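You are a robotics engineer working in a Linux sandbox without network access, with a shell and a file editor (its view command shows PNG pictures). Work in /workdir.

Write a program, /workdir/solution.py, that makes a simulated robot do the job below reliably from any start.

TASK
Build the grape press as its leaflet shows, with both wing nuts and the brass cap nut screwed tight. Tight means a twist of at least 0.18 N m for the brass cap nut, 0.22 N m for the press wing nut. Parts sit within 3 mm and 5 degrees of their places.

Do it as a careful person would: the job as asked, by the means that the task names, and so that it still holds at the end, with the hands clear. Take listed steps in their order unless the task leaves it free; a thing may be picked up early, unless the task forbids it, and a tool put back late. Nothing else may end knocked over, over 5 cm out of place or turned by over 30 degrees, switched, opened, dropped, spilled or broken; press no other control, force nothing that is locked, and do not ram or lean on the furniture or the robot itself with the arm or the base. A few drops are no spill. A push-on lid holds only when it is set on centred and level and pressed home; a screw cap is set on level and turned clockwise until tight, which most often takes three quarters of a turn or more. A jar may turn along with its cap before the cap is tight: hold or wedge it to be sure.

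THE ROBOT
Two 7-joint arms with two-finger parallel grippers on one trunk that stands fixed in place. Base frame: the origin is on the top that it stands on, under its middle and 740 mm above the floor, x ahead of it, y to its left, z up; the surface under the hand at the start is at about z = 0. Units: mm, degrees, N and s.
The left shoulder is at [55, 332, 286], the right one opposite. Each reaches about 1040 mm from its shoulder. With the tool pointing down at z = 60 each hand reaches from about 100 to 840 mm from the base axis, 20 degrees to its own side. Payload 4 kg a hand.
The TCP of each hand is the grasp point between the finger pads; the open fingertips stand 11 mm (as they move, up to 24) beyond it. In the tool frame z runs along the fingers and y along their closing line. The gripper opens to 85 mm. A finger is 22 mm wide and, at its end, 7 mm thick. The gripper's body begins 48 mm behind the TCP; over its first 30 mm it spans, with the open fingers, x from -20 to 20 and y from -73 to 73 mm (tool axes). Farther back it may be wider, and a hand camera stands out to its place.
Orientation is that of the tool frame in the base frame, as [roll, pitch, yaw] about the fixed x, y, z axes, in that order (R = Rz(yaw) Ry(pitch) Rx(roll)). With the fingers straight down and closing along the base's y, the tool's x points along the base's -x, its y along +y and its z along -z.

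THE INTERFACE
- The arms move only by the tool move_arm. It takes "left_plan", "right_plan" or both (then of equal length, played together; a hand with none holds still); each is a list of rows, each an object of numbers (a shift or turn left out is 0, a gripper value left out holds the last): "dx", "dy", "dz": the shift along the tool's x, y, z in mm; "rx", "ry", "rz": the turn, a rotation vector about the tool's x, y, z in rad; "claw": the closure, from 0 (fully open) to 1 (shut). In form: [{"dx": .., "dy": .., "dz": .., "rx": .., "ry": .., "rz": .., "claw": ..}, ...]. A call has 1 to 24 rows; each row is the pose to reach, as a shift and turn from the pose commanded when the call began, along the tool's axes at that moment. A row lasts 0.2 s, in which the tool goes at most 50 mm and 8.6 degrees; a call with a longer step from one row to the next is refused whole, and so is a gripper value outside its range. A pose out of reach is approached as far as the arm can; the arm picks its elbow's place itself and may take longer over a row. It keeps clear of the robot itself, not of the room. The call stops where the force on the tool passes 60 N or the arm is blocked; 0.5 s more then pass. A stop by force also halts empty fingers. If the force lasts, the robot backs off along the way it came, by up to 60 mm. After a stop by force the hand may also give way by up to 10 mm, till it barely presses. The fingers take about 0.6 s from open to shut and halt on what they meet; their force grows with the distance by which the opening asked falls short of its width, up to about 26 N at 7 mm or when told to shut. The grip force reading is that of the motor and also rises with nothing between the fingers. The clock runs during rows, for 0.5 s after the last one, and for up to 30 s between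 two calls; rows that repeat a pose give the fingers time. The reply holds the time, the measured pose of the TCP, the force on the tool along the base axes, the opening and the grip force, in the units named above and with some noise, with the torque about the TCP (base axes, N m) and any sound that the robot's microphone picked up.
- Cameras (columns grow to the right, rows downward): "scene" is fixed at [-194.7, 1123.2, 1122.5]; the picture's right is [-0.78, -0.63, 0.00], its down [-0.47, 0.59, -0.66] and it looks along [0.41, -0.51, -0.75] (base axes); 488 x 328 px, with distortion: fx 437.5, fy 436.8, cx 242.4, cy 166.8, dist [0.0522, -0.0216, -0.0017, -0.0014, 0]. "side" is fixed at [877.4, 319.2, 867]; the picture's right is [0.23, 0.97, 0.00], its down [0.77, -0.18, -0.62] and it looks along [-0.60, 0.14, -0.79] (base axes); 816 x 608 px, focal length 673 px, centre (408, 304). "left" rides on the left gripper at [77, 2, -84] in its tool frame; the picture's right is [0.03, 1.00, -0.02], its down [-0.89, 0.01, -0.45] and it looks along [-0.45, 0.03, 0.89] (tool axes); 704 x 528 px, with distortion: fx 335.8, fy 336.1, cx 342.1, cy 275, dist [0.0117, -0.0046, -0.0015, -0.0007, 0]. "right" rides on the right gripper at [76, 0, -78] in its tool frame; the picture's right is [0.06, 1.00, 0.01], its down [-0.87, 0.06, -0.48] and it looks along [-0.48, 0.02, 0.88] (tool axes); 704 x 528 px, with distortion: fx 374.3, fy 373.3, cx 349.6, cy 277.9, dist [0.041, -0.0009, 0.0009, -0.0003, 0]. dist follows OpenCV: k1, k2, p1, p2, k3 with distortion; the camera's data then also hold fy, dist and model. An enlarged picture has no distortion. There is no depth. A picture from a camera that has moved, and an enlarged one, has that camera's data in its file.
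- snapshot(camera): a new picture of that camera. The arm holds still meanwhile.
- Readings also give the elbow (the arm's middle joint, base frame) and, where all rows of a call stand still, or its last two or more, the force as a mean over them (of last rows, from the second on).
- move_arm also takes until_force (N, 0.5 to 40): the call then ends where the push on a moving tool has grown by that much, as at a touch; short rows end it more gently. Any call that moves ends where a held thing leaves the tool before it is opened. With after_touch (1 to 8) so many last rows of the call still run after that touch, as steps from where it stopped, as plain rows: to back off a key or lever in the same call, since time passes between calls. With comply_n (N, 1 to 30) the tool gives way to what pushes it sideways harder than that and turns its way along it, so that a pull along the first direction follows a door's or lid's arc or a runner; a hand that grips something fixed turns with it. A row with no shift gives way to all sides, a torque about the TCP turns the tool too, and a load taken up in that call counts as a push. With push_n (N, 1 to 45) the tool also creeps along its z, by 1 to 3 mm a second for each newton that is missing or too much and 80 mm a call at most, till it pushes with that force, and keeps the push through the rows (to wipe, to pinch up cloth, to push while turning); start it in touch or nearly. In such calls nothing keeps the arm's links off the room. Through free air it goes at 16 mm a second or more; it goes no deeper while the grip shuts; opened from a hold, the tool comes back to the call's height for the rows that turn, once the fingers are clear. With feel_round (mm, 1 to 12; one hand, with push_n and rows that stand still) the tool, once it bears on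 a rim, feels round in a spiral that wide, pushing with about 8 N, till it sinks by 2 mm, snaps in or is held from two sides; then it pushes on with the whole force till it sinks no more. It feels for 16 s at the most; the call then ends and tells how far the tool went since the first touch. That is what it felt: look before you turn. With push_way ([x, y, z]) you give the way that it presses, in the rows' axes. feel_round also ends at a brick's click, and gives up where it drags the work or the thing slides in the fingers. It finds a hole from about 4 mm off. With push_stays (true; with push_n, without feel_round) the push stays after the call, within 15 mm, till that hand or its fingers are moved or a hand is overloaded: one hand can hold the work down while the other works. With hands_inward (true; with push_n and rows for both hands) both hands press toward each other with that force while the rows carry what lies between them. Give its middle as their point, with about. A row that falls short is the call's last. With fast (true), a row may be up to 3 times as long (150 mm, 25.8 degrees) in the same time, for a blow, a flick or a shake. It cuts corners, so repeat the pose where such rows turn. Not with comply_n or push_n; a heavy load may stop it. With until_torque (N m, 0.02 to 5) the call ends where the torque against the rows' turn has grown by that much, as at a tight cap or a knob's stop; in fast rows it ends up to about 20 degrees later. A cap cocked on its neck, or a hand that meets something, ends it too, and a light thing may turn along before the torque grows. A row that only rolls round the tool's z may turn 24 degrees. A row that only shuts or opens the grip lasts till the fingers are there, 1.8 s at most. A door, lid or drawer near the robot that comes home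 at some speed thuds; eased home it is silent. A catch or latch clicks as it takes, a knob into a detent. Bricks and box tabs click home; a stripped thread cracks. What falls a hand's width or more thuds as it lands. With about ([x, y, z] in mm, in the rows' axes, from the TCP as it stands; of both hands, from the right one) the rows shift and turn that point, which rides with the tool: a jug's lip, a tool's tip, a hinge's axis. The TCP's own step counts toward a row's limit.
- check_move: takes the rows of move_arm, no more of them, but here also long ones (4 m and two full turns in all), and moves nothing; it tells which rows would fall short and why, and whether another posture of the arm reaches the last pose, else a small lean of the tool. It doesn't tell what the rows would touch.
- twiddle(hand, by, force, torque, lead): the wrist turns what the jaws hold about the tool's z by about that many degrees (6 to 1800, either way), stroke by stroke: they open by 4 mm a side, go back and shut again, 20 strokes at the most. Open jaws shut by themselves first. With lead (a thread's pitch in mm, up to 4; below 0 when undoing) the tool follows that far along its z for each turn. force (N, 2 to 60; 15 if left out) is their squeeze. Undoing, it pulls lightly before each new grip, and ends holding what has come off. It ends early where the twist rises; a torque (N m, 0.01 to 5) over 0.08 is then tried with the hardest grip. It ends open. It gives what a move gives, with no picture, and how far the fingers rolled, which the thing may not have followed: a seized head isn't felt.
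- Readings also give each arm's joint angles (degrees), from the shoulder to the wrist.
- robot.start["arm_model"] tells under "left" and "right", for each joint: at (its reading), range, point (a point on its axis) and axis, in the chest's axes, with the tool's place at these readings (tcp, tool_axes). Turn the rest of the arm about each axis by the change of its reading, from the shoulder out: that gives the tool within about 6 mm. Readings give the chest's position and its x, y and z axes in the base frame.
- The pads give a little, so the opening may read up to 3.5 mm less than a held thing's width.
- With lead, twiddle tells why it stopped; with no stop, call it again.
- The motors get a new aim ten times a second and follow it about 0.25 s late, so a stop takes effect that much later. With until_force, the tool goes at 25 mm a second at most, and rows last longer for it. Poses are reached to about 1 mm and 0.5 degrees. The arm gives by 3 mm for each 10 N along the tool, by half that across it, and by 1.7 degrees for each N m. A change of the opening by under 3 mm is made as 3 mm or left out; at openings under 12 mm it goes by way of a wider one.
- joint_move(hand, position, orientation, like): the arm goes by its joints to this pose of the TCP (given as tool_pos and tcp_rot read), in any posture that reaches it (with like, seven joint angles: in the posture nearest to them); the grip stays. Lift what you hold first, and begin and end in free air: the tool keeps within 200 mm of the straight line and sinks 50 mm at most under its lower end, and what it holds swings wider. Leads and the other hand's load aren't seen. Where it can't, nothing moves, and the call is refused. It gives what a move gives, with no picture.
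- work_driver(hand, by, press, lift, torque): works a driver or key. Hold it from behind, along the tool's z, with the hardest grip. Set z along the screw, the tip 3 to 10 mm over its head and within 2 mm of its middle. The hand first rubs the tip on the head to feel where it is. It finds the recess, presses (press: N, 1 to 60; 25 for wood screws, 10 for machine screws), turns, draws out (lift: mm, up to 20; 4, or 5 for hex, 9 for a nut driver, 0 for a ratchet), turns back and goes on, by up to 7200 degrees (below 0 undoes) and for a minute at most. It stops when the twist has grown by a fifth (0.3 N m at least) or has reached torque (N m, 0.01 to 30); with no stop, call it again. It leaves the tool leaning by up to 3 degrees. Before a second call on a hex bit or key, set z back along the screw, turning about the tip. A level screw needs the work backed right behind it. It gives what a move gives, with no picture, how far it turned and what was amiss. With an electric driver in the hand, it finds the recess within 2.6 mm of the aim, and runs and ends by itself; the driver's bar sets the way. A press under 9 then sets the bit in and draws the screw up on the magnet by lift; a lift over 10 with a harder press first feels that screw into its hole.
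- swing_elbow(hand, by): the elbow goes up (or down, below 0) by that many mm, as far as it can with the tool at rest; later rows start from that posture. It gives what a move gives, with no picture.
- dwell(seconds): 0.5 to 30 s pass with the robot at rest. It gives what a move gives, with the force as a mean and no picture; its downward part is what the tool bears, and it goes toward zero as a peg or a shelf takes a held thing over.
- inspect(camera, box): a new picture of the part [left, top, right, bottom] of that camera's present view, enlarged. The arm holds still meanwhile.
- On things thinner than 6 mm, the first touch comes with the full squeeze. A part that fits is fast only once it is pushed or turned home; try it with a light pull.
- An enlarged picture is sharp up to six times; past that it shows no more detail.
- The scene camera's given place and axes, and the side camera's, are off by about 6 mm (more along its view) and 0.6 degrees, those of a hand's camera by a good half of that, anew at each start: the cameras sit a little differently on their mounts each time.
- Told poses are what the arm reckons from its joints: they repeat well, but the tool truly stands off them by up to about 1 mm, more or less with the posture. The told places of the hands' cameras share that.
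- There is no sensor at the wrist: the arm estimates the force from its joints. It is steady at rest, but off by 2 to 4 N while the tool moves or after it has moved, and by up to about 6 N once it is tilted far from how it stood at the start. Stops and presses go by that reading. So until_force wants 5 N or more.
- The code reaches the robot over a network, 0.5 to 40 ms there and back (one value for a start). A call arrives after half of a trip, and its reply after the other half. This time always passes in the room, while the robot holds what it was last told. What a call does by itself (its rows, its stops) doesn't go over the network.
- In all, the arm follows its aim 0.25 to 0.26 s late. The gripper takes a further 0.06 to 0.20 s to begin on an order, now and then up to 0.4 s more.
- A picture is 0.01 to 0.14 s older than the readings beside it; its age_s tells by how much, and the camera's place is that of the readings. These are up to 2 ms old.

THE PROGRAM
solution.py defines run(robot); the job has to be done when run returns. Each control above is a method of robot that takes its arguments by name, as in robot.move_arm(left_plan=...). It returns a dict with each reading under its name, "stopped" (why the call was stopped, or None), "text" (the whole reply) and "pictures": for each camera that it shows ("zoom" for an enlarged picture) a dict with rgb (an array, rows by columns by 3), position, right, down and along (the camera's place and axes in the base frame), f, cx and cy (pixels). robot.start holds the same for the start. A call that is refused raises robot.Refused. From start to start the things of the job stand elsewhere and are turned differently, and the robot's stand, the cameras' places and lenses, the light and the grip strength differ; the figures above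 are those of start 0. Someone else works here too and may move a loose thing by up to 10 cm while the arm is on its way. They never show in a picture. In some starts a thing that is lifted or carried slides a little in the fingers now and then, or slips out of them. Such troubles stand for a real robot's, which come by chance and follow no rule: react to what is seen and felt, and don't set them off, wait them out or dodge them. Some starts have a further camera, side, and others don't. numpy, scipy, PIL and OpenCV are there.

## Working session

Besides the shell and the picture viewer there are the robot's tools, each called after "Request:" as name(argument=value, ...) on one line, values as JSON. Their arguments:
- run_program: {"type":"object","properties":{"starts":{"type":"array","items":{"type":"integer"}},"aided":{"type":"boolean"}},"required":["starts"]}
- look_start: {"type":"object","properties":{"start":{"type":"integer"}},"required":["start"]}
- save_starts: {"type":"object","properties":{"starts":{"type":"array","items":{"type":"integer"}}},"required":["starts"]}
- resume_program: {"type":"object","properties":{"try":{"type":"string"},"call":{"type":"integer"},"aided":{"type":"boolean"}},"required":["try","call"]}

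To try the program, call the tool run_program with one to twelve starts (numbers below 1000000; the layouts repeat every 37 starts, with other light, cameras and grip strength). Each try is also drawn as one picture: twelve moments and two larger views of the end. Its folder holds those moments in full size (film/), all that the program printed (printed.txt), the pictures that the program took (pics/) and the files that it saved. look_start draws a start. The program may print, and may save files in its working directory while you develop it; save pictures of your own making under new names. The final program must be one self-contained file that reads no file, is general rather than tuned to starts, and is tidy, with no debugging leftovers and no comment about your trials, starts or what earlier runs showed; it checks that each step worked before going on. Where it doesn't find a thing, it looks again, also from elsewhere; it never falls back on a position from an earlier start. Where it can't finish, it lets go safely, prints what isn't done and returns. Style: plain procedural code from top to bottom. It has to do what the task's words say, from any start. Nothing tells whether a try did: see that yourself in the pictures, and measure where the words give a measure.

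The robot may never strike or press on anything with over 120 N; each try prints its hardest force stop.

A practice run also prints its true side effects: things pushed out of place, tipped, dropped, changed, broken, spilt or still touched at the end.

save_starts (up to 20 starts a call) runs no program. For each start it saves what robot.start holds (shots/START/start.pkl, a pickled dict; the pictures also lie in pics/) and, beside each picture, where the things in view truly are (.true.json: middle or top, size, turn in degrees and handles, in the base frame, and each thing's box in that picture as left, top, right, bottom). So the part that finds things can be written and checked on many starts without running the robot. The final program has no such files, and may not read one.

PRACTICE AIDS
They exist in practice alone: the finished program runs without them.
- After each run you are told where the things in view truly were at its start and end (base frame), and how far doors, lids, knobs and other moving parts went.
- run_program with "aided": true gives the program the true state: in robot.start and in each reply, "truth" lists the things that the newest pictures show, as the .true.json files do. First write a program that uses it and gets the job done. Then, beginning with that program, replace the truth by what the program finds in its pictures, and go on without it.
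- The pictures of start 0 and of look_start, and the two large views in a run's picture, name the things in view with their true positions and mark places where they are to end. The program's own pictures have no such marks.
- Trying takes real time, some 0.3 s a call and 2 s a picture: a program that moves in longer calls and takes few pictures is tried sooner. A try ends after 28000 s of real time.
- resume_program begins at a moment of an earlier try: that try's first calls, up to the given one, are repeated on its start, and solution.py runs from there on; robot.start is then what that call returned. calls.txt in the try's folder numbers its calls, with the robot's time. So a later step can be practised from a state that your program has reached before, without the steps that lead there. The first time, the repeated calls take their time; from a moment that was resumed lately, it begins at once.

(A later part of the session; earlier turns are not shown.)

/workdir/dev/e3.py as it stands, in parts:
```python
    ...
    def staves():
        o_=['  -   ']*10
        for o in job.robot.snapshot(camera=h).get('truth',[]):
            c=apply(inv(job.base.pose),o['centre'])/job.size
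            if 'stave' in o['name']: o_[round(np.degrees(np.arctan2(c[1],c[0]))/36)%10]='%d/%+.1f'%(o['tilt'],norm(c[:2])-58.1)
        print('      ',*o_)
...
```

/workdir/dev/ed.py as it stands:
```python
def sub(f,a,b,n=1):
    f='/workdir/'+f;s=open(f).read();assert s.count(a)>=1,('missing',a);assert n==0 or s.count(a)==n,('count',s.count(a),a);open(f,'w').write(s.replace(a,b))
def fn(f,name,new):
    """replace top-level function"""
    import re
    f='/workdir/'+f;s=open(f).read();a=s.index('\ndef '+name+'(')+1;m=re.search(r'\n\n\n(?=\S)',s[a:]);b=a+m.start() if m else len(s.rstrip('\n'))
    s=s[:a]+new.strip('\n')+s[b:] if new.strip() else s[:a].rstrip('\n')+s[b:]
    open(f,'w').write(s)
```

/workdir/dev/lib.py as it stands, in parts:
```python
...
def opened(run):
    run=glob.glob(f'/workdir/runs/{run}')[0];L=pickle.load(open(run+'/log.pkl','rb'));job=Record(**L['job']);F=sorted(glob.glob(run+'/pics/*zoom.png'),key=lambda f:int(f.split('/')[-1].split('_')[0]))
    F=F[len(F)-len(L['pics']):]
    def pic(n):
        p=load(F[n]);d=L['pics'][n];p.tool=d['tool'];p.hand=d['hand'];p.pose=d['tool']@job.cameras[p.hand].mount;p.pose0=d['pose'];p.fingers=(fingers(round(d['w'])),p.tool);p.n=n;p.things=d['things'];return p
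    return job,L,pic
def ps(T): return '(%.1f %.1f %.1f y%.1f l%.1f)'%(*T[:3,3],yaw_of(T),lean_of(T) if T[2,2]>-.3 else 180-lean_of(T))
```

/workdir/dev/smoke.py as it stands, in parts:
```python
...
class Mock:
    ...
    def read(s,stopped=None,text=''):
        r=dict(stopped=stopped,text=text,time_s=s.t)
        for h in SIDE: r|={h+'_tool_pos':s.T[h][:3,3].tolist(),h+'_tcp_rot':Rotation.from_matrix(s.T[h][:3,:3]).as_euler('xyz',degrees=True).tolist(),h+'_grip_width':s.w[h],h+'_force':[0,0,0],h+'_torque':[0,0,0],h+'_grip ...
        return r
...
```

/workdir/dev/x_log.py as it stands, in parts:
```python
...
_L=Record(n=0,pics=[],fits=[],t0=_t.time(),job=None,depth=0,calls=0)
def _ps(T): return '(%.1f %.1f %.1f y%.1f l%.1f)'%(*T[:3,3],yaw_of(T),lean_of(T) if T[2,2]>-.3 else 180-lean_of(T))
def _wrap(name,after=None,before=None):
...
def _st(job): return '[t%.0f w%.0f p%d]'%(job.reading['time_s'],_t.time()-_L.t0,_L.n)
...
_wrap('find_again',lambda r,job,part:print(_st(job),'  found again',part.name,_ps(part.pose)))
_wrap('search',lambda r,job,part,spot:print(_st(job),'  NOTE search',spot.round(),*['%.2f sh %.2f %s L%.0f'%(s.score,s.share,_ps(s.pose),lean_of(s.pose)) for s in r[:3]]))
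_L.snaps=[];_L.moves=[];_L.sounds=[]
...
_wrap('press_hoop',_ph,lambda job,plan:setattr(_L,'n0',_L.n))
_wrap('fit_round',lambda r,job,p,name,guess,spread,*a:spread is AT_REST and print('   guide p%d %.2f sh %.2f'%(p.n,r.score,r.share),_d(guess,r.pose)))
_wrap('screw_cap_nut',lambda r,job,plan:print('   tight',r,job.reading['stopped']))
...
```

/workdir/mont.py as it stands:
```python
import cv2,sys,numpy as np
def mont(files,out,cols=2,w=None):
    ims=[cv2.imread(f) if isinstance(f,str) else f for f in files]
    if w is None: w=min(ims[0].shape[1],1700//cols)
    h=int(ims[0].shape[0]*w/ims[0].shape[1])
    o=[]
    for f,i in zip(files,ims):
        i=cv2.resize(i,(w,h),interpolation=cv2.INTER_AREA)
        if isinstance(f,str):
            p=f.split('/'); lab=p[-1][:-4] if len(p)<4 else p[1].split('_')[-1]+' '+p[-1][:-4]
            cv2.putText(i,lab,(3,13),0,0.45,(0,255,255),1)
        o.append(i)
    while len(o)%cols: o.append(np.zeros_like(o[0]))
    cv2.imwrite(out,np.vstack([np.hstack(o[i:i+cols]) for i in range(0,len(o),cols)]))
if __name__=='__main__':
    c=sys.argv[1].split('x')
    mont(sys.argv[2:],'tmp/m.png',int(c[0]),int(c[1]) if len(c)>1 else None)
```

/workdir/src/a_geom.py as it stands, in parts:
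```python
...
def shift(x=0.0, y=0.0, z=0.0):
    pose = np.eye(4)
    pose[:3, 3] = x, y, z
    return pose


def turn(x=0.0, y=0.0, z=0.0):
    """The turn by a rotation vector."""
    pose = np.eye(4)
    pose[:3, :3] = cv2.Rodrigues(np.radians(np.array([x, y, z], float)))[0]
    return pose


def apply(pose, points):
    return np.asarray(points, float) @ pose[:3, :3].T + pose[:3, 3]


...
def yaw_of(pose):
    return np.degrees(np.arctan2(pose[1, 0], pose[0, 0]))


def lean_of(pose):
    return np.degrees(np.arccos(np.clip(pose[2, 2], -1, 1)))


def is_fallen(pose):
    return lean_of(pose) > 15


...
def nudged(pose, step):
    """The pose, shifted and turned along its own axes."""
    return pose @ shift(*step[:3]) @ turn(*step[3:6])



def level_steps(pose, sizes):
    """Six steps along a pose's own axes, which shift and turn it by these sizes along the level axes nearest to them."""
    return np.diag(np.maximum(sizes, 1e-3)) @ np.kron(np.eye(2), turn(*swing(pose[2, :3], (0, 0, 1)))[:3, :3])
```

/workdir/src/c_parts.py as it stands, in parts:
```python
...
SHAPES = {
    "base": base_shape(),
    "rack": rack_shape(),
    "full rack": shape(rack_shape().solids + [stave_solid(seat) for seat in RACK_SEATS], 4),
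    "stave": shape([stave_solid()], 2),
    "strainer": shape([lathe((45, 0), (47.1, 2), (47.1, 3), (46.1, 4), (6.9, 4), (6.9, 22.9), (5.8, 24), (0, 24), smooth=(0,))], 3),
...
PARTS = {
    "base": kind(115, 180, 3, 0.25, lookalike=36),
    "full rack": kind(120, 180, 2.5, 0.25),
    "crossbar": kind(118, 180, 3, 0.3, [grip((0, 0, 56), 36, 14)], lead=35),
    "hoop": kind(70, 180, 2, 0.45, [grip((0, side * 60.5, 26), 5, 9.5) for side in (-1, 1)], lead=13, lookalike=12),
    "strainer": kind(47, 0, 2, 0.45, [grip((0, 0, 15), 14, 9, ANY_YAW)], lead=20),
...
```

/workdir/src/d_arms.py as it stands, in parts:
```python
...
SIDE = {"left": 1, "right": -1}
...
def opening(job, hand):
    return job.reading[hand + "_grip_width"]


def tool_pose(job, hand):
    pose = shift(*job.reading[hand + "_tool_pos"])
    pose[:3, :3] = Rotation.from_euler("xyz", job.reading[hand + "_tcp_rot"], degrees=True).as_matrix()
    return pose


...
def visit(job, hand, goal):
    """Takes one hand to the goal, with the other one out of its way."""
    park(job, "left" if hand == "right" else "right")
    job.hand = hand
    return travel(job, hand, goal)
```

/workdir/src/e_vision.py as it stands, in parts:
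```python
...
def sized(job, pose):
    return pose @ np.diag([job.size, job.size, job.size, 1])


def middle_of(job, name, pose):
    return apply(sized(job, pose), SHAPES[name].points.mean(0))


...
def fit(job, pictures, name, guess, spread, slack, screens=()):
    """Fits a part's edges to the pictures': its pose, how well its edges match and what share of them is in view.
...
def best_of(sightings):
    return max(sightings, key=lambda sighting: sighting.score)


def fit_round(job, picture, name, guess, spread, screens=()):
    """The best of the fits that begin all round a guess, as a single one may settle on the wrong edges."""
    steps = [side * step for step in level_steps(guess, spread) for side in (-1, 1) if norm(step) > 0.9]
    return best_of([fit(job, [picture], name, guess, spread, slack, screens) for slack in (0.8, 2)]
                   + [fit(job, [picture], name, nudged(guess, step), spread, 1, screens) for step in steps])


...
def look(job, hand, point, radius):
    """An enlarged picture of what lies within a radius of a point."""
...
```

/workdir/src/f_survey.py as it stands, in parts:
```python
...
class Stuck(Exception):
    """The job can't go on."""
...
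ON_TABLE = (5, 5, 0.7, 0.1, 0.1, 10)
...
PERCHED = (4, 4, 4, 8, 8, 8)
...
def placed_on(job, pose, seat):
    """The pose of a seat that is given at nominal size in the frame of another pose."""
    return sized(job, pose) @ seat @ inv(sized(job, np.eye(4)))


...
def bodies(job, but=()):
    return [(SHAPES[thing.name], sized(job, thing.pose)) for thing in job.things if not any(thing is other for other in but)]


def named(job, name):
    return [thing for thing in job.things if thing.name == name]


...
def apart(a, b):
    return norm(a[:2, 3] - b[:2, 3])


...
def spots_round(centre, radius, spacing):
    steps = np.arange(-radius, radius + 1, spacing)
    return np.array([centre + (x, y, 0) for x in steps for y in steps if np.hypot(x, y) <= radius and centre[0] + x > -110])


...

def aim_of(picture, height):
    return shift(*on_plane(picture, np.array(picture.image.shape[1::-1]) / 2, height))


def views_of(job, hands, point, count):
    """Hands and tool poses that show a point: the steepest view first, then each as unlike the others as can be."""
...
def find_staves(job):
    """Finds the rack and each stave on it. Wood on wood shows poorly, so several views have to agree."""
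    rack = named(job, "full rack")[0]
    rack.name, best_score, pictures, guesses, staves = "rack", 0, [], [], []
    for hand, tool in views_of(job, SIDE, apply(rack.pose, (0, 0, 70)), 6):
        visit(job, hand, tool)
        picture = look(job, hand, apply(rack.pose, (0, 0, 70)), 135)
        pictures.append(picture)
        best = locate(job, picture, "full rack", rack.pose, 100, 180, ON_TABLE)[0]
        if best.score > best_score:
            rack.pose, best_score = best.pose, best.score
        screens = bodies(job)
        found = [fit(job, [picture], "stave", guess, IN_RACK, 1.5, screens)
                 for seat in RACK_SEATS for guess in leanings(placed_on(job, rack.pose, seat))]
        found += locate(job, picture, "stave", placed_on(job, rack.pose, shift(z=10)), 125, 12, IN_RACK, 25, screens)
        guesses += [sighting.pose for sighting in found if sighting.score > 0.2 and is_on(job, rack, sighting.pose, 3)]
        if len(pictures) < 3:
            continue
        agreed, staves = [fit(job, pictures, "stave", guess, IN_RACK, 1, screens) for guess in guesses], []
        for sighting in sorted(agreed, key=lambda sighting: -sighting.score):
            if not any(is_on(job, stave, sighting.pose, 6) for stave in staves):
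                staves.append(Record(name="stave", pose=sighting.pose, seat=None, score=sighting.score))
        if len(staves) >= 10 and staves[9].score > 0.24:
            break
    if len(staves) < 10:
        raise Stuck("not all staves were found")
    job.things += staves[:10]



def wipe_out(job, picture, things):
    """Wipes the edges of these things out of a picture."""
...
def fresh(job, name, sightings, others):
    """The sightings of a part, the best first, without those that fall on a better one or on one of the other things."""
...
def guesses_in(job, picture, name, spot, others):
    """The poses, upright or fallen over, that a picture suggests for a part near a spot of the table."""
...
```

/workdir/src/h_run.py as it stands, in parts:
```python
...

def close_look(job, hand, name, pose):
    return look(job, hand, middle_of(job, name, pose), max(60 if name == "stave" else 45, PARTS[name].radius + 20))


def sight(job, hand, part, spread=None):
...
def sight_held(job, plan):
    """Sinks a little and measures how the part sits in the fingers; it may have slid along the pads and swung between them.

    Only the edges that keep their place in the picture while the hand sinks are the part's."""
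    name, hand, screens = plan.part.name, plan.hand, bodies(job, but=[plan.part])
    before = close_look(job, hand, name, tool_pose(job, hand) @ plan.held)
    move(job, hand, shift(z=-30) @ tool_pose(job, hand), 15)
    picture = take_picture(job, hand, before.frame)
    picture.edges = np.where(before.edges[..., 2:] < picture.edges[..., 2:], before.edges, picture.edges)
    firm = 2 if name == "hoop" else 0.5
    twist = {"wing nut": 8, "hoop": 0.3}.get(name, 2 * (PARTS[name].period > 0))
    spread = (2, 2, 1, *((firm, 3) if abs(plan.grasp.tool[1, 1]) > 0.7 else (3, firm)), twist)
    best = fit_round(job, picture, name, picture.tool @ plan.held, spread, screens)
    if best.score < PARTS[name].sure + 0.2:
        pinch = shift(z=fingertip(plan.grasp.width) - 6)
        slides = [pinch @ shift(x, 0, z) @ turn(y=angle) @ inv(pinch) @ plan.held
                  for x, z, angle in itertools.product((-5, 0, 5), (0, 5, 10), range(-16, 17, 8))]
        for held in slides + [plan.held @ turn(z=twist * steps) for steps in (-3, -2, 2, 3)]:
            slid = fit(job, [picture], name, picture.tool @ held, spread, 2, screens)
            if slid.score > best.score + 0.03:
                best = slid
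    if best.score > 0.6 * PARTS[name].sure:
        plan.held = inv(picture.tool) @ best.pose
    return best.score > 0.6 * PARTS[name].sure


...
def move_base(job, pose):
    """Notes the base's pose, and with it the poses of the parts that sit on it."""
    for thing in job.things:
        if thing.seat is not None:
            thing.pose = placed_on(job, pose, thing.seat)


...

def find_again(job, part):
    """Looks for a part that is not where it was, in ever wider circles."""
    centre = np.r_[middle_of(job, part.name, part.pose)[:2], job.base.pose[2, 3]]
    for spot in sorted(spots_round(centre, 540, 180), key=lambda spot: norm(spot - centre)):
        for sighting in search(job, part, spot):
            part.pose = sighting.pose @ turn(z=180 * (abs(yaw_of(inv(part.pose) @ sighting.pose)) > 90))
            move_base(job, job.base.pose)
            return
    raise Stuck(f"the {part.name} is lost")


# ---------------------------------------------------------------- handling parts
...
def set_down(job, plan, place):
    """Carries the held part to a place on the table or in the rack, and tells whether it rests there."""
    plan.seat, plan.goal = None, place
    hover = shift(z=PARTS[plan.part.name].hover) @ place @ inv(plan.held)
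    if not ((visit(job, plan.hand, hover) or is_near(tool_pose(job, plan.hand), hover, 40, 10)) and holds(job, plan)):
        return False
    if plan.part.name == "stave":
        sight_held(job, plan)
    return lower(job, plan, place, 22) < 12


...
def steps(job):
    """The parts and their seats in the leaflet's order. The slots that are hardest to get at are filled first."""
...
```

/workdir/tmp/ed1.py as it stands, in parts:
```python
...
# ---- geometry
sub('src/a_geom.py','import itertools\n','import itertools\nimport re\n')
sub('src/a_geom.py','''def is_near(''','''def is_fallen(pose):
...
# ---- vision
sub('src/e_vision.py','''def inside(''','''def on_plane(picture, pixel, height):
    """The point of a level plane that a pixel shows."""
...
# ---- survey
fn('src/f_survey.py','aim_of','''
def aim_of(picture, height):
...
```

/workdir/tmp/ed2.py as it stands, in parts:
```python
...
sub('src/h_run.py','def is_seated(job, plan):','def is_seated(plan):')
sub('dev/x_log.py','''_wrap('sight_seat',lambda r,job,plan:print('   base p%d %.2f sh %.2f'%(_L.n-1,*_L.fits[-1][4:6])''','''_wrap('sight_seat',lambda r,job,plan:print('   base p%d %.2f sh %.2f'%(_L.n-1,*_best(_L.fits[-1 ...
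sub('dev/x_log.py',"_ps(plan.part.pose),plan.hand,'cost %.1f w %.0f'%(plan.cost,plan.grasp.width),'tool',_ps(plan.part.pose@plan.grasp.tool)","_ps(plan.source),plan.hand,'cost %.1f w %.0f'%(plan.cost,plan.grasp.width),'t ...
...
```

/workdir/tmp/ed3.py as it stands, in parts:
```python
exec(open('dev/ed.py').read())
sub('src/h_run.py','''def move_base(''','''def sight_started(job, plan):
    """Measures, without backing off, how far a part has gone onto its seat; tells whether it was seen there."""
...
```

View /workdir/tmp/m.png

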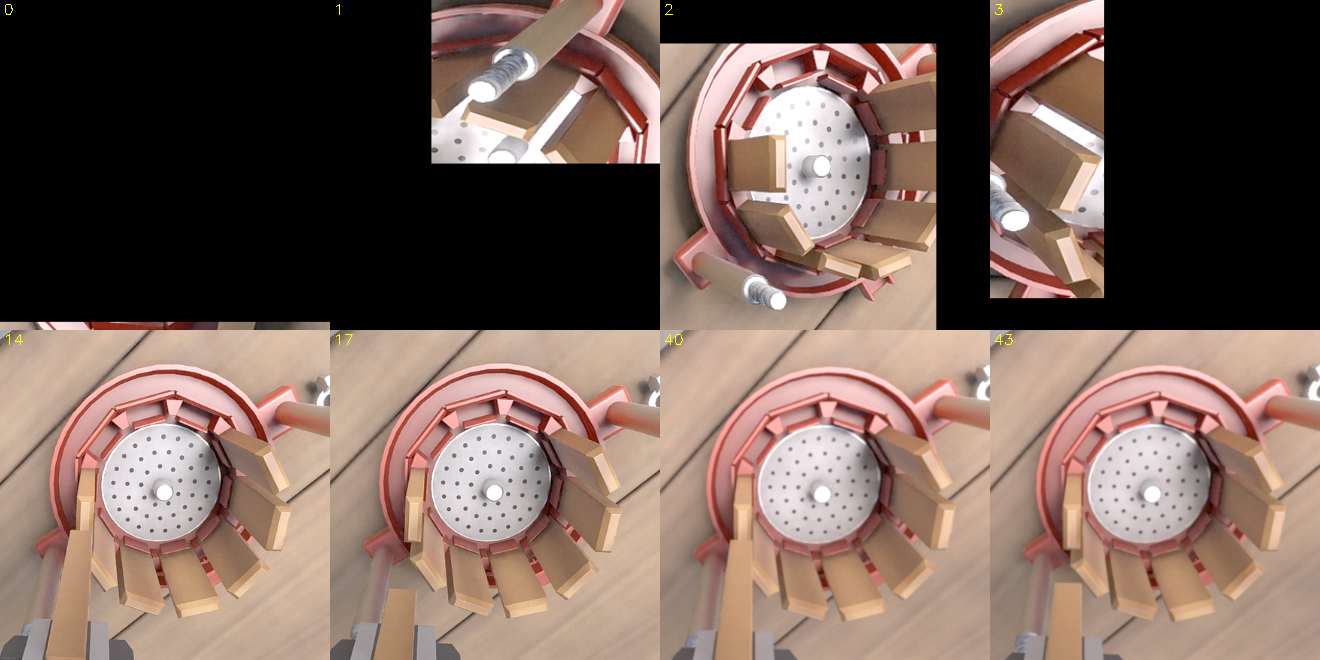

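```bash
cd /workdir && cat > tmp/a.py <<'E'
exec(open('dev/lib.py').read())
for r in ('041_start16','044_start16','045_start16'):
    job,L,pic=opened(r)
    print(r,[ps(t.pose) for t in job.things if t.name=='stave' and t.seat is not None])
    print([ps(placed_on(job,job.base.pose,s)) for n,s in steps(job) if n=='stave'])
E
python3 tmp/a.py; grep -n -B12 -A3 "left the tool" runs/041_start16/printed.txt | cut -c1-200
```

```text
041_start16 ['(391.0 64.0 19.2 y178.9 l0.1)', '(388.8 -48.3 19.1 y-0.8 l0.1)', '(357.8 54.0 19.2 y35.5 l0.1)', '(336.8 26.3 19.2 y-109.6 l0.1)', '(356.0 -37.0 19.1 y-36.8 l0.1)', '(336.2 -7.4 19.5 y-73.4 l0.8)']
['(391.0 64.0 19.2 y178.9 l0.1)', '(388.8 -48.3 19.1 y-1.1 l0.1)', '(357.8 54.0 19.2 y-145.1 l0.1)', '(336.8 26.3 19.2 y-109.1 l0.1)', '(356.0 -37.0 19.1 y-37.1 l0.1)', '(336.1 -8.5 19.2 y-73.1 l0.1)', '(423.8 52.7 19.2 y142.9 l0.1)', '(443.0 -10.6 19.1 y70.9 l0.1)', '(422.0 -38.2 19.1 y34.9 l0.1)', '(443.7 24.2 19.2 y106.9 l0.1)']
044_start16 ['(391.1 64.3 19.3 y178.9 l0.1)', '(389.0 -48.0 19.2 y-0.7 l0.1)', '(357.9 54.2 19.3 y35.5 l0.1)', '(337.0 26.5 19.3 y-109.5 l0.1)', '(356.2 -36.7 19.2 y-36.8 l0.1)', '(336.3 -8.2 19.2 y-73.3 l0.1)', '(423.9 53.0 19.3 y142.9 l0.1)']
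['(391.1 64.3 19.3 y179.0 l0.1)', '(389.0 -48.0 19.2 y-1.0 l0.1)', '(357.9 54.2 19.3 y-145.0 l0.1)', '(337.0 26.5 19.3 y-109.0 l0.1)', '(356.2 -36.7 19.2 y-37.0 l0.1)', '(336.3 -8.2 19.2 y-73.0 l0.1)', '(423.9 53.0 19.3 y143.0 l0.1)', '(443.2 -10.2 19.2 y71.0 l0.1)', '(422.3 -37.9 19.2 y35.0 l0.1)', '(443.8 24.5 19.3 y107.0 l0.1)']
045_start16 ['(391.1 64.1 19.6 y178.8 l0.1)', '(388.9 -48.3 19.4 y-0.8 l0.1)', '(357.9 54.0 19.6 y35.5 l0.1)', '(336.9 26.3 19.6 y-109.6 l0.1)', '(356.1 -36.9 19.4 y-36.8 l0.1)', '(336.2 -8.4 19.5 y-73.4 l0.1)']
['(391.1 64.1 19.6 y178.9 l0.1)', '(388.9 -48.3 19.4 y-1.1 l0.1)', '(357.9 54.0 19.6 y-145.1 l0.1)', '(336.9 26.3 19.6 y-109.1 l0.1)', '(356.1 -36.9 19.4 y-37.1 l0.1)', '(336.2 -8.4 19.5 y-73.1 l0.1)', '(423.9 52.7 19.6 y142.9 l0.1)', '(443.1 -10.5 19.5 y70.9 l0.1)', '(422.1 -38.2 19.4 y34.9 l0.1)', '(443.8 24.2 19.5 y106.9 l0.1)']
66-   guide p69 0.70 sh 0.90 [-0.3 -0.1 -0.1] [ 0.  -0.1 -0.1]
67-   took t391.0 True w 0.0 40.6 [-1.3, -1.5, 2.9]
68-   base p70 0.57 sh 0.76 [0.  0.1 0. ] [ 0.  -0.  -0.1]
69-   held p72 0.56 sh 0.92 [-0.8 -0.2 -0.3] [-0.4  0.3  0.3] w 0.0
70-   short -0.3 [-0.3  0.1]
71-   sight p73 True 0.70 sh 0.78 [-1.   0.4  0.4] [-0.   0.7 -0.2]
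72-#7 call 240 stave
73-[t409 w505 p74] TAKE stave (457.2 424.0 0.5 y40.4 l0.2) left cost 1.4 w 10 tool (457.5 424.2 94.6 y40.4 l0.2) -> (423.8 52.6 113.4 y-37.1 l0.1)
74-   sight p74 True 0.60 sh 0.93 [0.  0.6 0. ] [ 0.   0.3 -0.1]
75-   guide p75 0.60 sh 0.91 [ 0.1 -0.3 -0.8] [-0.  -0.1  0.1]
76-   took t424.3 True w 0.0 40.7 [-0.7, -0.1, 1.9]
77-   ~call 253 heard: thud
78:   !send c253 t429.4 left 12 row 8: the held thing left the tool (440.2 220.2 360.0 y-5.2 l0.1) 
79-Not done, as the stave is lost. Still to be fitted: crossbar, hoop, handle, wing nut, wing nut, washer, washer, cap nut, stave, stave, stave, stave
80-[t521 w600 p102] END
81-                                                                                                                                                                                                     
```

```bash
cd /workdir && cp -r src tmp/src_046 && cat > tmp/e.py <<'E'
exec(open('dev/ed.py').read())
fn('src/e_vision.py','fit_round','''
def fit_round(job, pictures, name, guess, spread, screens=()):
    """The best of the fits that begin all round a guess, as a single one may settle on the wrong edges."""
    steps = [side * step for step in level_steps(guess, spread) for side in (-1, 1) if norm(step) > 0.9]
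    return best_of([fit(job, pictures, name, guess, spread, slack, screens) for slack in (0.8, 2)]
                   + [fit(job, pictures, name, nudged(guess, step), spread, 1, screens) for step in steps])
''')
sub('src/h_run.py','fit_round(job, picture,','fit_round(job, [picture],',0)
fn('src/f_survey.py','search','''
def pictures_of(job, point, radius, count, known):
    """Pictures from several sides of what lies round a point, without the edges of the known things."""
    pictures = []
    for hand, tool in views_of(job, SIDE, point, count):
        visit(job, hand, tool)
        pictures.append(look(job, hand, point, radius))
        wipe_out(job, pictures[-1], known)
    return pictures


def settle(job, pictures, name, guess, heights, screens):
    """The fit of a part that lies on the table or, where that matches much better, on something at one of these heights."""
    ray = pictures[0].pose[:3, 3] - middle_of(job, name, guess)
    level = fit(job, pictures, name, guess, ON_TABLE, 2, screens)
    perched = best_of(fit(job, pictures, name, shift(*ray * z / ray[2]) @ guess, PERCHED, 2, screens) for z in heights)
    sunk = job.base.pose[2, 3] - apply(sized(job, perched.pose), SHAPES[name].points)[:, 2].min()
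    return perched if perched.score > level.score + 0.07 and sunk < 3 and name != "base" else level


def search(job, part, spot):
    """The pose of a part near a spot, or None. What several wide views agree on is checked in enlarged ones."""
    moved = [thing for thing in job.things if thing is part or part is job.base and thing.seat is not None]
    others, screens = [thing for thing in job.things if not any(thing is one for one in moved)], bodies(job, but=moved)
    name, pictures, sightings = part.name, pictures_of(job, spot + (0, 0, 20), 180, 4, others), []
    for index, picture in enumerate(pictures):
        sightings += [settle(job, pictures[index:] + pictures[:index], name, guess, range(0, 140, 10), screens)
                      for guess in [part.pose] + guesses_in(job, picture, name, spot, others)]
    sightings = fresh(job, name, [sighting for sighting in sightings if sighting.score > 0.22 and sighting.share > 0.45], others)
    middles = [middle_of(job, name, sighting.pose) for sighting in sightings]
    places = [middle for index, middle in enumerate(middles) if all(norm(middle - other) > 20 for other in middles[:index])]
    for place in places[:3]:
        pictures = pictures_of(job, place, view_radius(name), 3, others)
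        best = best_of(settle(job, pictures, name, sighting.pose, (-3, 0, 3), screens)
                       for sighting, middle in zip(sightings, middles) if norm(middle - place) <= 20)
        if best.score > PARTS[name].sure:
            return best.pose
    return None
''')
sub('src/f_survey.py','job.things += staves[:10]\n\n\n\n','job.things += staves[:10]\n\n\n')
fn('src/h_run.py','close_look','''
def close_look(job, hand, name, pose):
    return look(job, hand, middle_of(job, name, pose), view_radius(name))
''')
sub('src/f_survey.py','def aim_of(','''def view_radius(name):
    return max(60 if name == "stave" else 45, PARTS[name].radius + 20)


def aim_of(''')
fn('src/h_run.py','find_again','''
def find_again(job, part):
    """Looks for a part that is not where it was, in ever wider circles."""
    centre = np.r_[middle_of(job, part.name, part.pose)[:2], job.base.pose[2, 3]]
    for spot in sorted(spots_round(centre, 540, 180), key=lambda spot: norm(spot - centre)):
        if (pose := search(job, part, spot)) is not None:
            part.pose = pose @ turn(z=180 * (abs(yaw_of(inv(part.pose) @ pose)) > 90))
            move_base(job, job.base.pose)
            return
    raise Stuck(f"the {part.name} is lost")
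''')
sub('src/h_run.py','''    if plan.part.name == "stave":
        sight_held(job, plan)''','''    if plan.part.name == "stave" and not is_fallen(place):
        sight_held(job, plan)''')
sub('dev/x_log.py',"""_wrap('search',lambda r,job,part,spot:print(_st(job),'  NOTE search',spot.round(),*['%.2f sh %.2f %s L%.0f'%(s.score,s.share,_ps(s.pose),lean_of(s.pose)) for s in r[:3]]))""",
"""def _se(r,job,part,spot):
    B={}
    for n,s in _L.set:
        if n not in B or s.score>B[n].score: B[n]=s
    print(_st(job),'  NOTE search',spot[:2].round(),*['p%d %.2f/%.1f %s L%.0f'%(n,s.score,s.share,middle_of(job,part.name,s.pose).round().astype(int),lean_of(s.pose)) for n,s in B.items()])
_wrap('search',_se,lambda *a:setattr(_L,'set',[]))
_wrap('settle',lambda r,job,P,*a:r.share>.45 and _L.set.append((min(p.n for p in P),r)))""")
sub('dev/x_log.py',"print('   guide p%d %.2f sh %.2f'%(p.n,","print('   guide p%d %.2f sh %.2f'%(p[0].n,")
E
python3 tmp/e.py; python3 dev/stats.py 041 | head -60; cat dev/smoke.py | head -60
```

```text
cap nut   asight  n 11 score 0.75 0.75 0.79 med 0.83 share 1.00 mean [-0.1 -0.2 -0.3] sd [0.7 0.5 0.3 0.  0.  0. ]
cap nut   bguide  n 11 score 0.73 0.74 0.75 med 0.82 share 1.00 mean [-0.  -0.1 -0.2] sd [0.1 0.2 0.3 0.  0.  1.2]
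cap nut   cbase   n  8 score 0.35 0.41 0.44 med 0.49 share 0.45 mean [ 0.1 -0.1  0.1] sd [0.5 0.1 0.1 0.  0.  0.1]
cap nut   cheld   n 11 score 0.62 0.65 0.66 med 0.71 share 0.81 mean [-0.3  0.  -0.4] sd [0.3 0.2 0.3 0.2 0.2 0. ]
cap nut   csight  n 11 score 0.74 0.76 0.77 med 0.81 share 0.86 mean [ 0.2 -0.1 -0.3] sd [0.6 0.5 0.5 0.4 0.4 0. ]
crossbar  asight  n 11 score 0.50 0.52 0.54 med 0.56 share 0.92 mean [ 0.1 -0.1  0.4] sd [0.3 0.5 0.5 0.  0.1 0.1]
crossbar  bguide  n 11 score 0.37 0.40 0.44 med 0.47 share 0.60 mean [-0.4 -0.1 -0.1] sd [0.3 0.2 0.3 0.1 0.2 0.1]
crossbar  cbase   n 11 score 0.52 0.53 0.54 med 0.56 share 0.07 mean [ 0.1 -0.1  0. ] sd [0.3 0.4 0.  0.  0.  0. ]
crossbar  cheld   n 11 score 0.38 0.39 0.39 med 0.41 share 0.58 mean [-0.2 -0.1 -0.8] sd [0.4 0.3 1.8 0.2 0.2 0.2]
crossbar  csight  n 11 score 0.41 0.42 0.46 med 0.49 share 0.90 mean [ 0.1 -0.1 -0.1] sd [0.5 0.5 0.4 0.1 0.1 0.1]
handle    asight  n  9 score 0.39 0.46 0.48 med 0.52 share 1.00 mean [ 0.  -0.1 -0.4] sd [0.5 0.4 0.4 0.  0.  0.2]
handle    bguide  n  9 score 0.35 0.43 0.44 med 0.46 share 0.94 mean [ 0.3  0.  -0. ] sd [0.7 0.1 0.3 0.1 0.2 0.1]
handle    cbase   n 15 score 0.31 0.32 0.34 med 0.63 share 0.24 mean [0.1 0.2 0.1] sd [0.9 0.4 0.2 0.  0.  0.1]
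handle    cheld   n 16 score 0.27 0.29 0.34 med 0.41 share 0.77 mean [ 2.  -0.1 -0.5] sd [3.2 0.5 2.5 0.2 4.4 0.5]
handle    csight  n  9 score 0.13 0.32 0.44 med 0.49 share 0.95 mean [ 0.4  0.2 -0.2] sd [0.5 0.7 0.5 0.5 0.5 0.3]
hoop      asight  n 12 score 0.59 0.60 0.64 med 0.70 share 0.99 mean [-0.2 -0.1 -0.4] sd [0.6 0.8 0.4 0.  0.  1.2]
hoop      bguide  n 12 score 0.58 0.61 0.64 med 0.68 share 0.54 mean [ 0.1  0.1 -0.1] sd [0.3 0.1 0.2 0.1 0.1 0.1]
hoop      cbase   n 11 score 0.43 0.46 0.46 med 0.51 share 0.37 mean [-0.1  0.  -0.2] sd [0.4 0.3 0.1 0.  0.  0.1]
hoop      cheld   n 11 score 0.48 0.52 0.54 med 0.59 share 0.48 mean [-0.1 -0.2 -1.2] sd [0.4 0.3 1.  0.4 0.2 0.6]
hoop      csight  n 12 score 0.60 0.60 0.62 med 0.64 share 0.96 mean [-0.1 -0.8 -0.4] sd [0.6 1.  0.4 0.2 0.1 2.1]
stave     asight  n119 score 0.35 0.39 0.42 med 0.62 share 0.52 mean [-0.2 -0.2  0.1] sd [1.1 1.2 0.3 0.6 0.5 0.5]
stave     bguide  n118 score 0.37 0.40 0.42 med 0.59 share 0.44 mean [ 0.1 -0.  -0.4] sd [0.4 0.3 0.5 0.1 0.1 0.2]
stave     cbase   n116 score 0.45 0.45 0.45 med 0.55 share 0.50 mean [ 0. -0.  0.] sd [0.4 0.4 0.3 0.  0.  0.1]
stave     cheld   n116 score 0.31 0.33 0.38 med 0.56 share 0.75 mean [-0.   0.1 -0.9] sd [1.1 0.7 0.7 0.6 0.7 0.4]
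stave     csight  n117 score 0.47 0.48 0.53 med 0.67 share 0.64 mean [-0.3 -0.   0.2] sd [0.8 0.5 0.3 0.4 0.4 0.3]
strainer  asight  n 15 score 0.02 0.59 0.62 med 0.69 share 1.00 mean [-0.6 -0.2 -0.8] sd [0.8 0.7 0.7 0.  0.1 0. ]
strainer  bguide  n 14 score 0.01 0.52 0.61 med 0.65 share 0.84 mean [-0.1 -0.  -0.3] sd [0.2 0.2 0.3 0.1 0.1 1.3]
strainer  cbase   n 12 score 0.44 0.46 0.52 med 0.56 share 0.48 mean [-0.1  0.2 -0.3] sd [0.6 0.5 0.3 0.  0.  0.1]
strainer  cheld   n 12 score 0.44 0.51 0.57 med 0.61 share 0.75 mean [-0.1 -0.1 -0. ] sd [0.4 0.4 0.3 0.1 0.2 0. ]
strainer  csight  n 13 score 0.57 0.59 0.63 med 0.68 share 0.74 mean [-0.3  0.1 -0.2] sd [0.3 0.5 0.4 0.1 0.2 0. ]
washer    asight  n 24 score 0.02 0.74 0.74 med 0.81 share 1.00 mean [ 0.1 -0.2  0.1] sd [1.1 0.7 0.3 0.  0.  0. ]
washer    bguide  n 23 score 0.03 0.60 0.70 med 0.78 share 1.00 mean [-0.1 -0.1 -0.2] sd [0.4 0.3 0.3 0.1 0.1 1.4]
washer    cbase   n 22 score 0.29 0.35 0.37 med 0.49 share 0.04 mean [-0.2  0.1  0. ] sd [0.5 0.5 0.1 0.  0.  0.1]
washer    cheld   n 22 score 0.45 0.56 0.57 med 0.66 share 0.81 mean [-0.  -0.1 -0.4] sd [0.3 0.4 0.4 0.4 0.5 0. ]
washer    csight  n 22 score 0.76 0.78 0.78 med 0.82 share 0.62 mean [-0.   0.1  0.1] sd [0.5 0.5 0.2 0.5 0.6 0. ]
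wing nut  asight  n 35 score 0.04 0.67 0.69 med 0.77 share 0.84 mean [-0.1  0.1 -0.4] sd [0.6 0.6 0.3 0.  0.  1. ]
wing nut  bguide  n 34 score 0.01 0.59 0.60 med 0.73 share 0.84 mean [-0.1  0.1 -0. ] sd [0.3 0.5 0.3 0.1 0.1 0.1]
wing nut  cbase   n 20 score 0.25 0.30 0.30 med 0.44 share 0.03 mean [ 0.2 -0.1  0. ] sd [0.5 0.7 0.1 0.  0.  0.2]
wing nut  cheld   n 23 score 0.52 0.61 0.63 med 0.67 share 0.91 mean [-0.2 -0.  -0.4] sd [0.4 0.3 0.5 0.2 0.3 1.4]
wing nut  csight  n 32 score 0.02 0.65 0.70 med 0.77 share 0.84 mean [-0.1  0.1 -0.3] sd [0.4 0.4 0.2 0.2 0.3 0.3]
"""python3 dev/smoke.py RUN [first step]: plays the steps on a kinematic mock (vision echoes its guess)"""
import sys,pickle,glob,os
src=open('/workdir/solution.py').read();a=src.index('# ======== dev logging')
exec(compile(src[:a],'solution.py','exec'))
def fit(job,picture,name,guess,spread,*a,**k):
    s=.6
    if name=='wing nut' and tuple(spread[:5])==(2,2,2,1,1): s+=.1*(abs(wrap(yaw_of(inv(picture[0].tool@DOWN)@guess)-32,180))<3)
    return Record(pose=guess,score=s,share=1.)
def scan(*a): return []
def take_picture(job,hand,frame):
    T=tool_pose(job,hand);return Record(frame=frame,edges=np.zeros((2,2,3)),tool=T,pose=T@job.cameras[hand].mount,focal=900,centre=np.array([350,260]),image=np.zeros((528,704,3)),fingers=(fingers(85),T))
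exec(compile('\n'*src[:a].count('\n')+src[a:],'solution.py','exec'))
class Mock:
    class Refused(Exception): pass
    def __init__(s):
        s.T={h:from_polar(h,(72*SIDE[h],350,400,0,0,0)) for h in SIDE};s.w={h:85. for h in SIDE};s.t=0;s.width=0;s.start=s.read()
    def read(s,stopped=None,text=''):
        r=dict(stopped=stopped,text=text,time_s=s.t)
        for h in SIDE: r|={h+'_tool_pos':s.T[h][:3,3].tolist(),h+'_tcp_rot':Rotation.from_matrix(s.T[h][:3,:3]).as_euler('xyz',degrees=True).tolist(),h+'_grip_width':s.w[h],h+'_force':[0,0,0],h+'_torque':[0,0,0],h+'_gripper_force':0,h+'_joint angles':[0,0,0,0,0,0,posture(h,s.T[h])[3]*SIDE[h]]}
        return r
    def move_arm(s,**k):
        h='left' if 'left_plan' in k else 'right';T=s.T[h];A=shift(*k.get('about',(0,0,0)));assert 0<len(k[h+'_plan'])<25
        for r in k[h+'_plan']:
            N=nudged(T@A,[r.get(c,0)*(1 if c[0]=='d' else 57.2958) for c in('dx','dy','dz','rx','ry','rz')])@inv(A)
            assert is_near(s.T[h],N,*((150,25.8) if k.get('fast') else (50,8.6))),'long row'
            e,f,w,ro=posture(h,N)
            if e>146 or e<2 or w>118 or clearance(N,round(s.w[h]),COLUMNS.points)<-3: s.bad=(h,np.round([e,f,w,ro]),_ps(N))
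            s.T[h]=N;s.t+=.2
            if 'claw' in r: s.w[h]=max(85*(1-r['claw']),s.width)
        if getattr(s,'bad',0): print('   LIMIT',*s.bad);s.bad=0
        return s.read('stopped in row 3: the torque' if 'until_torque' in k else None)
    def twiddle(s,**k): return s.read('rose to the torque asked for')
    def dwell(s,**k): return s.read()
for run_ in sys.argv[1].split(','):
    L=pickle.load(open(glob.glob('/workdir/runs/'+run_)[0]+'/log.pkl','rb'));k=int(sys.argv[2]) if len(sys.argv)>2 else 0
    job=Record(**pickle.loads(L['snaps'][k][1]));job.robot=M=Mock();job.reading=M.start;_L.job=job;job.failed=[];print('==',run_)
    if '_take' not in globals():
        _take=take
        def take(job,plan): M.width=plan.grasp.width;return _take(job,plan)
    try:
        for name,seat in steps(job)[k:]: mount(job,name,seat)
    except Stuck as e: print('STUCK',e)
```

```bash
cd /workdir && python3 - <<'E'
exec(open('dev/ed.py').read())
sub('src/h_run.py','''    if best.score > 0.6 * PARTS[name].sure:
        plan.held = inv(picture.tool) @ best.pose
    return best.score > 0.6 * PARTS[name].sure''','''    if best.score < 0.75 * PARTS[name].sure:
        return False
    plan.held = inv(picture.tool) @ best.pose
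    return True''')
sub('src/a_geom.py','step[3:6])\n\n\n\ndef','step[3:6])\n\n\ndef')
E
printf '\n' >> src/a_geom.py; tail -c 200 src/a_geom.py | cat -A | tail -3; head -3 src/b_shapes.py
cat > dev/x_inj.py <<'E'

# ======== dev: deliberate drops
_I=Record(todo=None,armed=False,k=-1,n=0,s=0)
_DROPS=lambda r:[*r.choice(range(1,11),2,False),r.choice([15,16]),r.choice([13,14,18,17])]
_i0,_s0,_m0,_se0,_t0=insert,send,mount,search,take
def insert(job,plan):
    if _I.k in _I.todo: _I.todo.remove(_I.k);_I.armed=True
    try: return _i0(job,plan)
    finally: _I.armed=False
def send(job,hand,rows,**k):
    if _I.armed and tool_pose(job,hand)[2,3]>340:
        _I.armed=False;n=min(len(rows),max(2,int(_I.r.uniform(0,.85)*len(rows))+2))
        rows=[dict(r) for r in rows[:n]];rows[max(0,n-3)]['claw']=float(np.clip(1-(opening(job,hand)+8)/85,0,1))
        _s0(job,hand,rows);_s0(job,hand,[{'claw':.3}]);_s0(job,hand,[{'claw':1}]);job.reading['stopped']='stopped in INJECTED drop'
        return False
    return _s0(job,hand,rows,**k)
def search(job,part,spot):
    _I.s+=1
    if _I.s>7: raise Stuck('dev: too many searches')
    return _se0(job,part,spot)
def take(job,plan):
    _I.n+=1
    if _I.n>8: raise Stuck('dev: too many takes')
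    return _t0(job,plan)
def mount(job,name,seat):
    if _I.todo is None: _I.r=np.random.default_rng(int(job.size*1e6));_I.todo=_DROPS(_I.r)
    _I.k+=1;_I.n=_I.s=0
    try: _m0(job,name,seat)
    except Stuck as e:
        print('   NOTE GAVE UP',e)
        if name=='stave':
            loose=[t for t in named(job,name) if t.seat is None];bad=max(loose,key=lambda t:apart(t.pose,named(job,'rack')[0].pose)+10*lean_of(t.pose)+t.pose[2,3])
            job.things=[t for t in job.things if t is not bad]
        elif name!='wing nut': raise
E
./mk.sh dev/x_inj.py dev/x_log.py
```

```text
    return np.diag(np.maximum(sizes, 1e-3)) @ np.kron(np.eye(2), turn(*swing(pose[2, :3], (0, 0, 1)))[:3, :3])$
$
$
# ---------------------------------------------------------------- shapes

def block(corners, pose=np.eye(4)):
1693 solution.py
```

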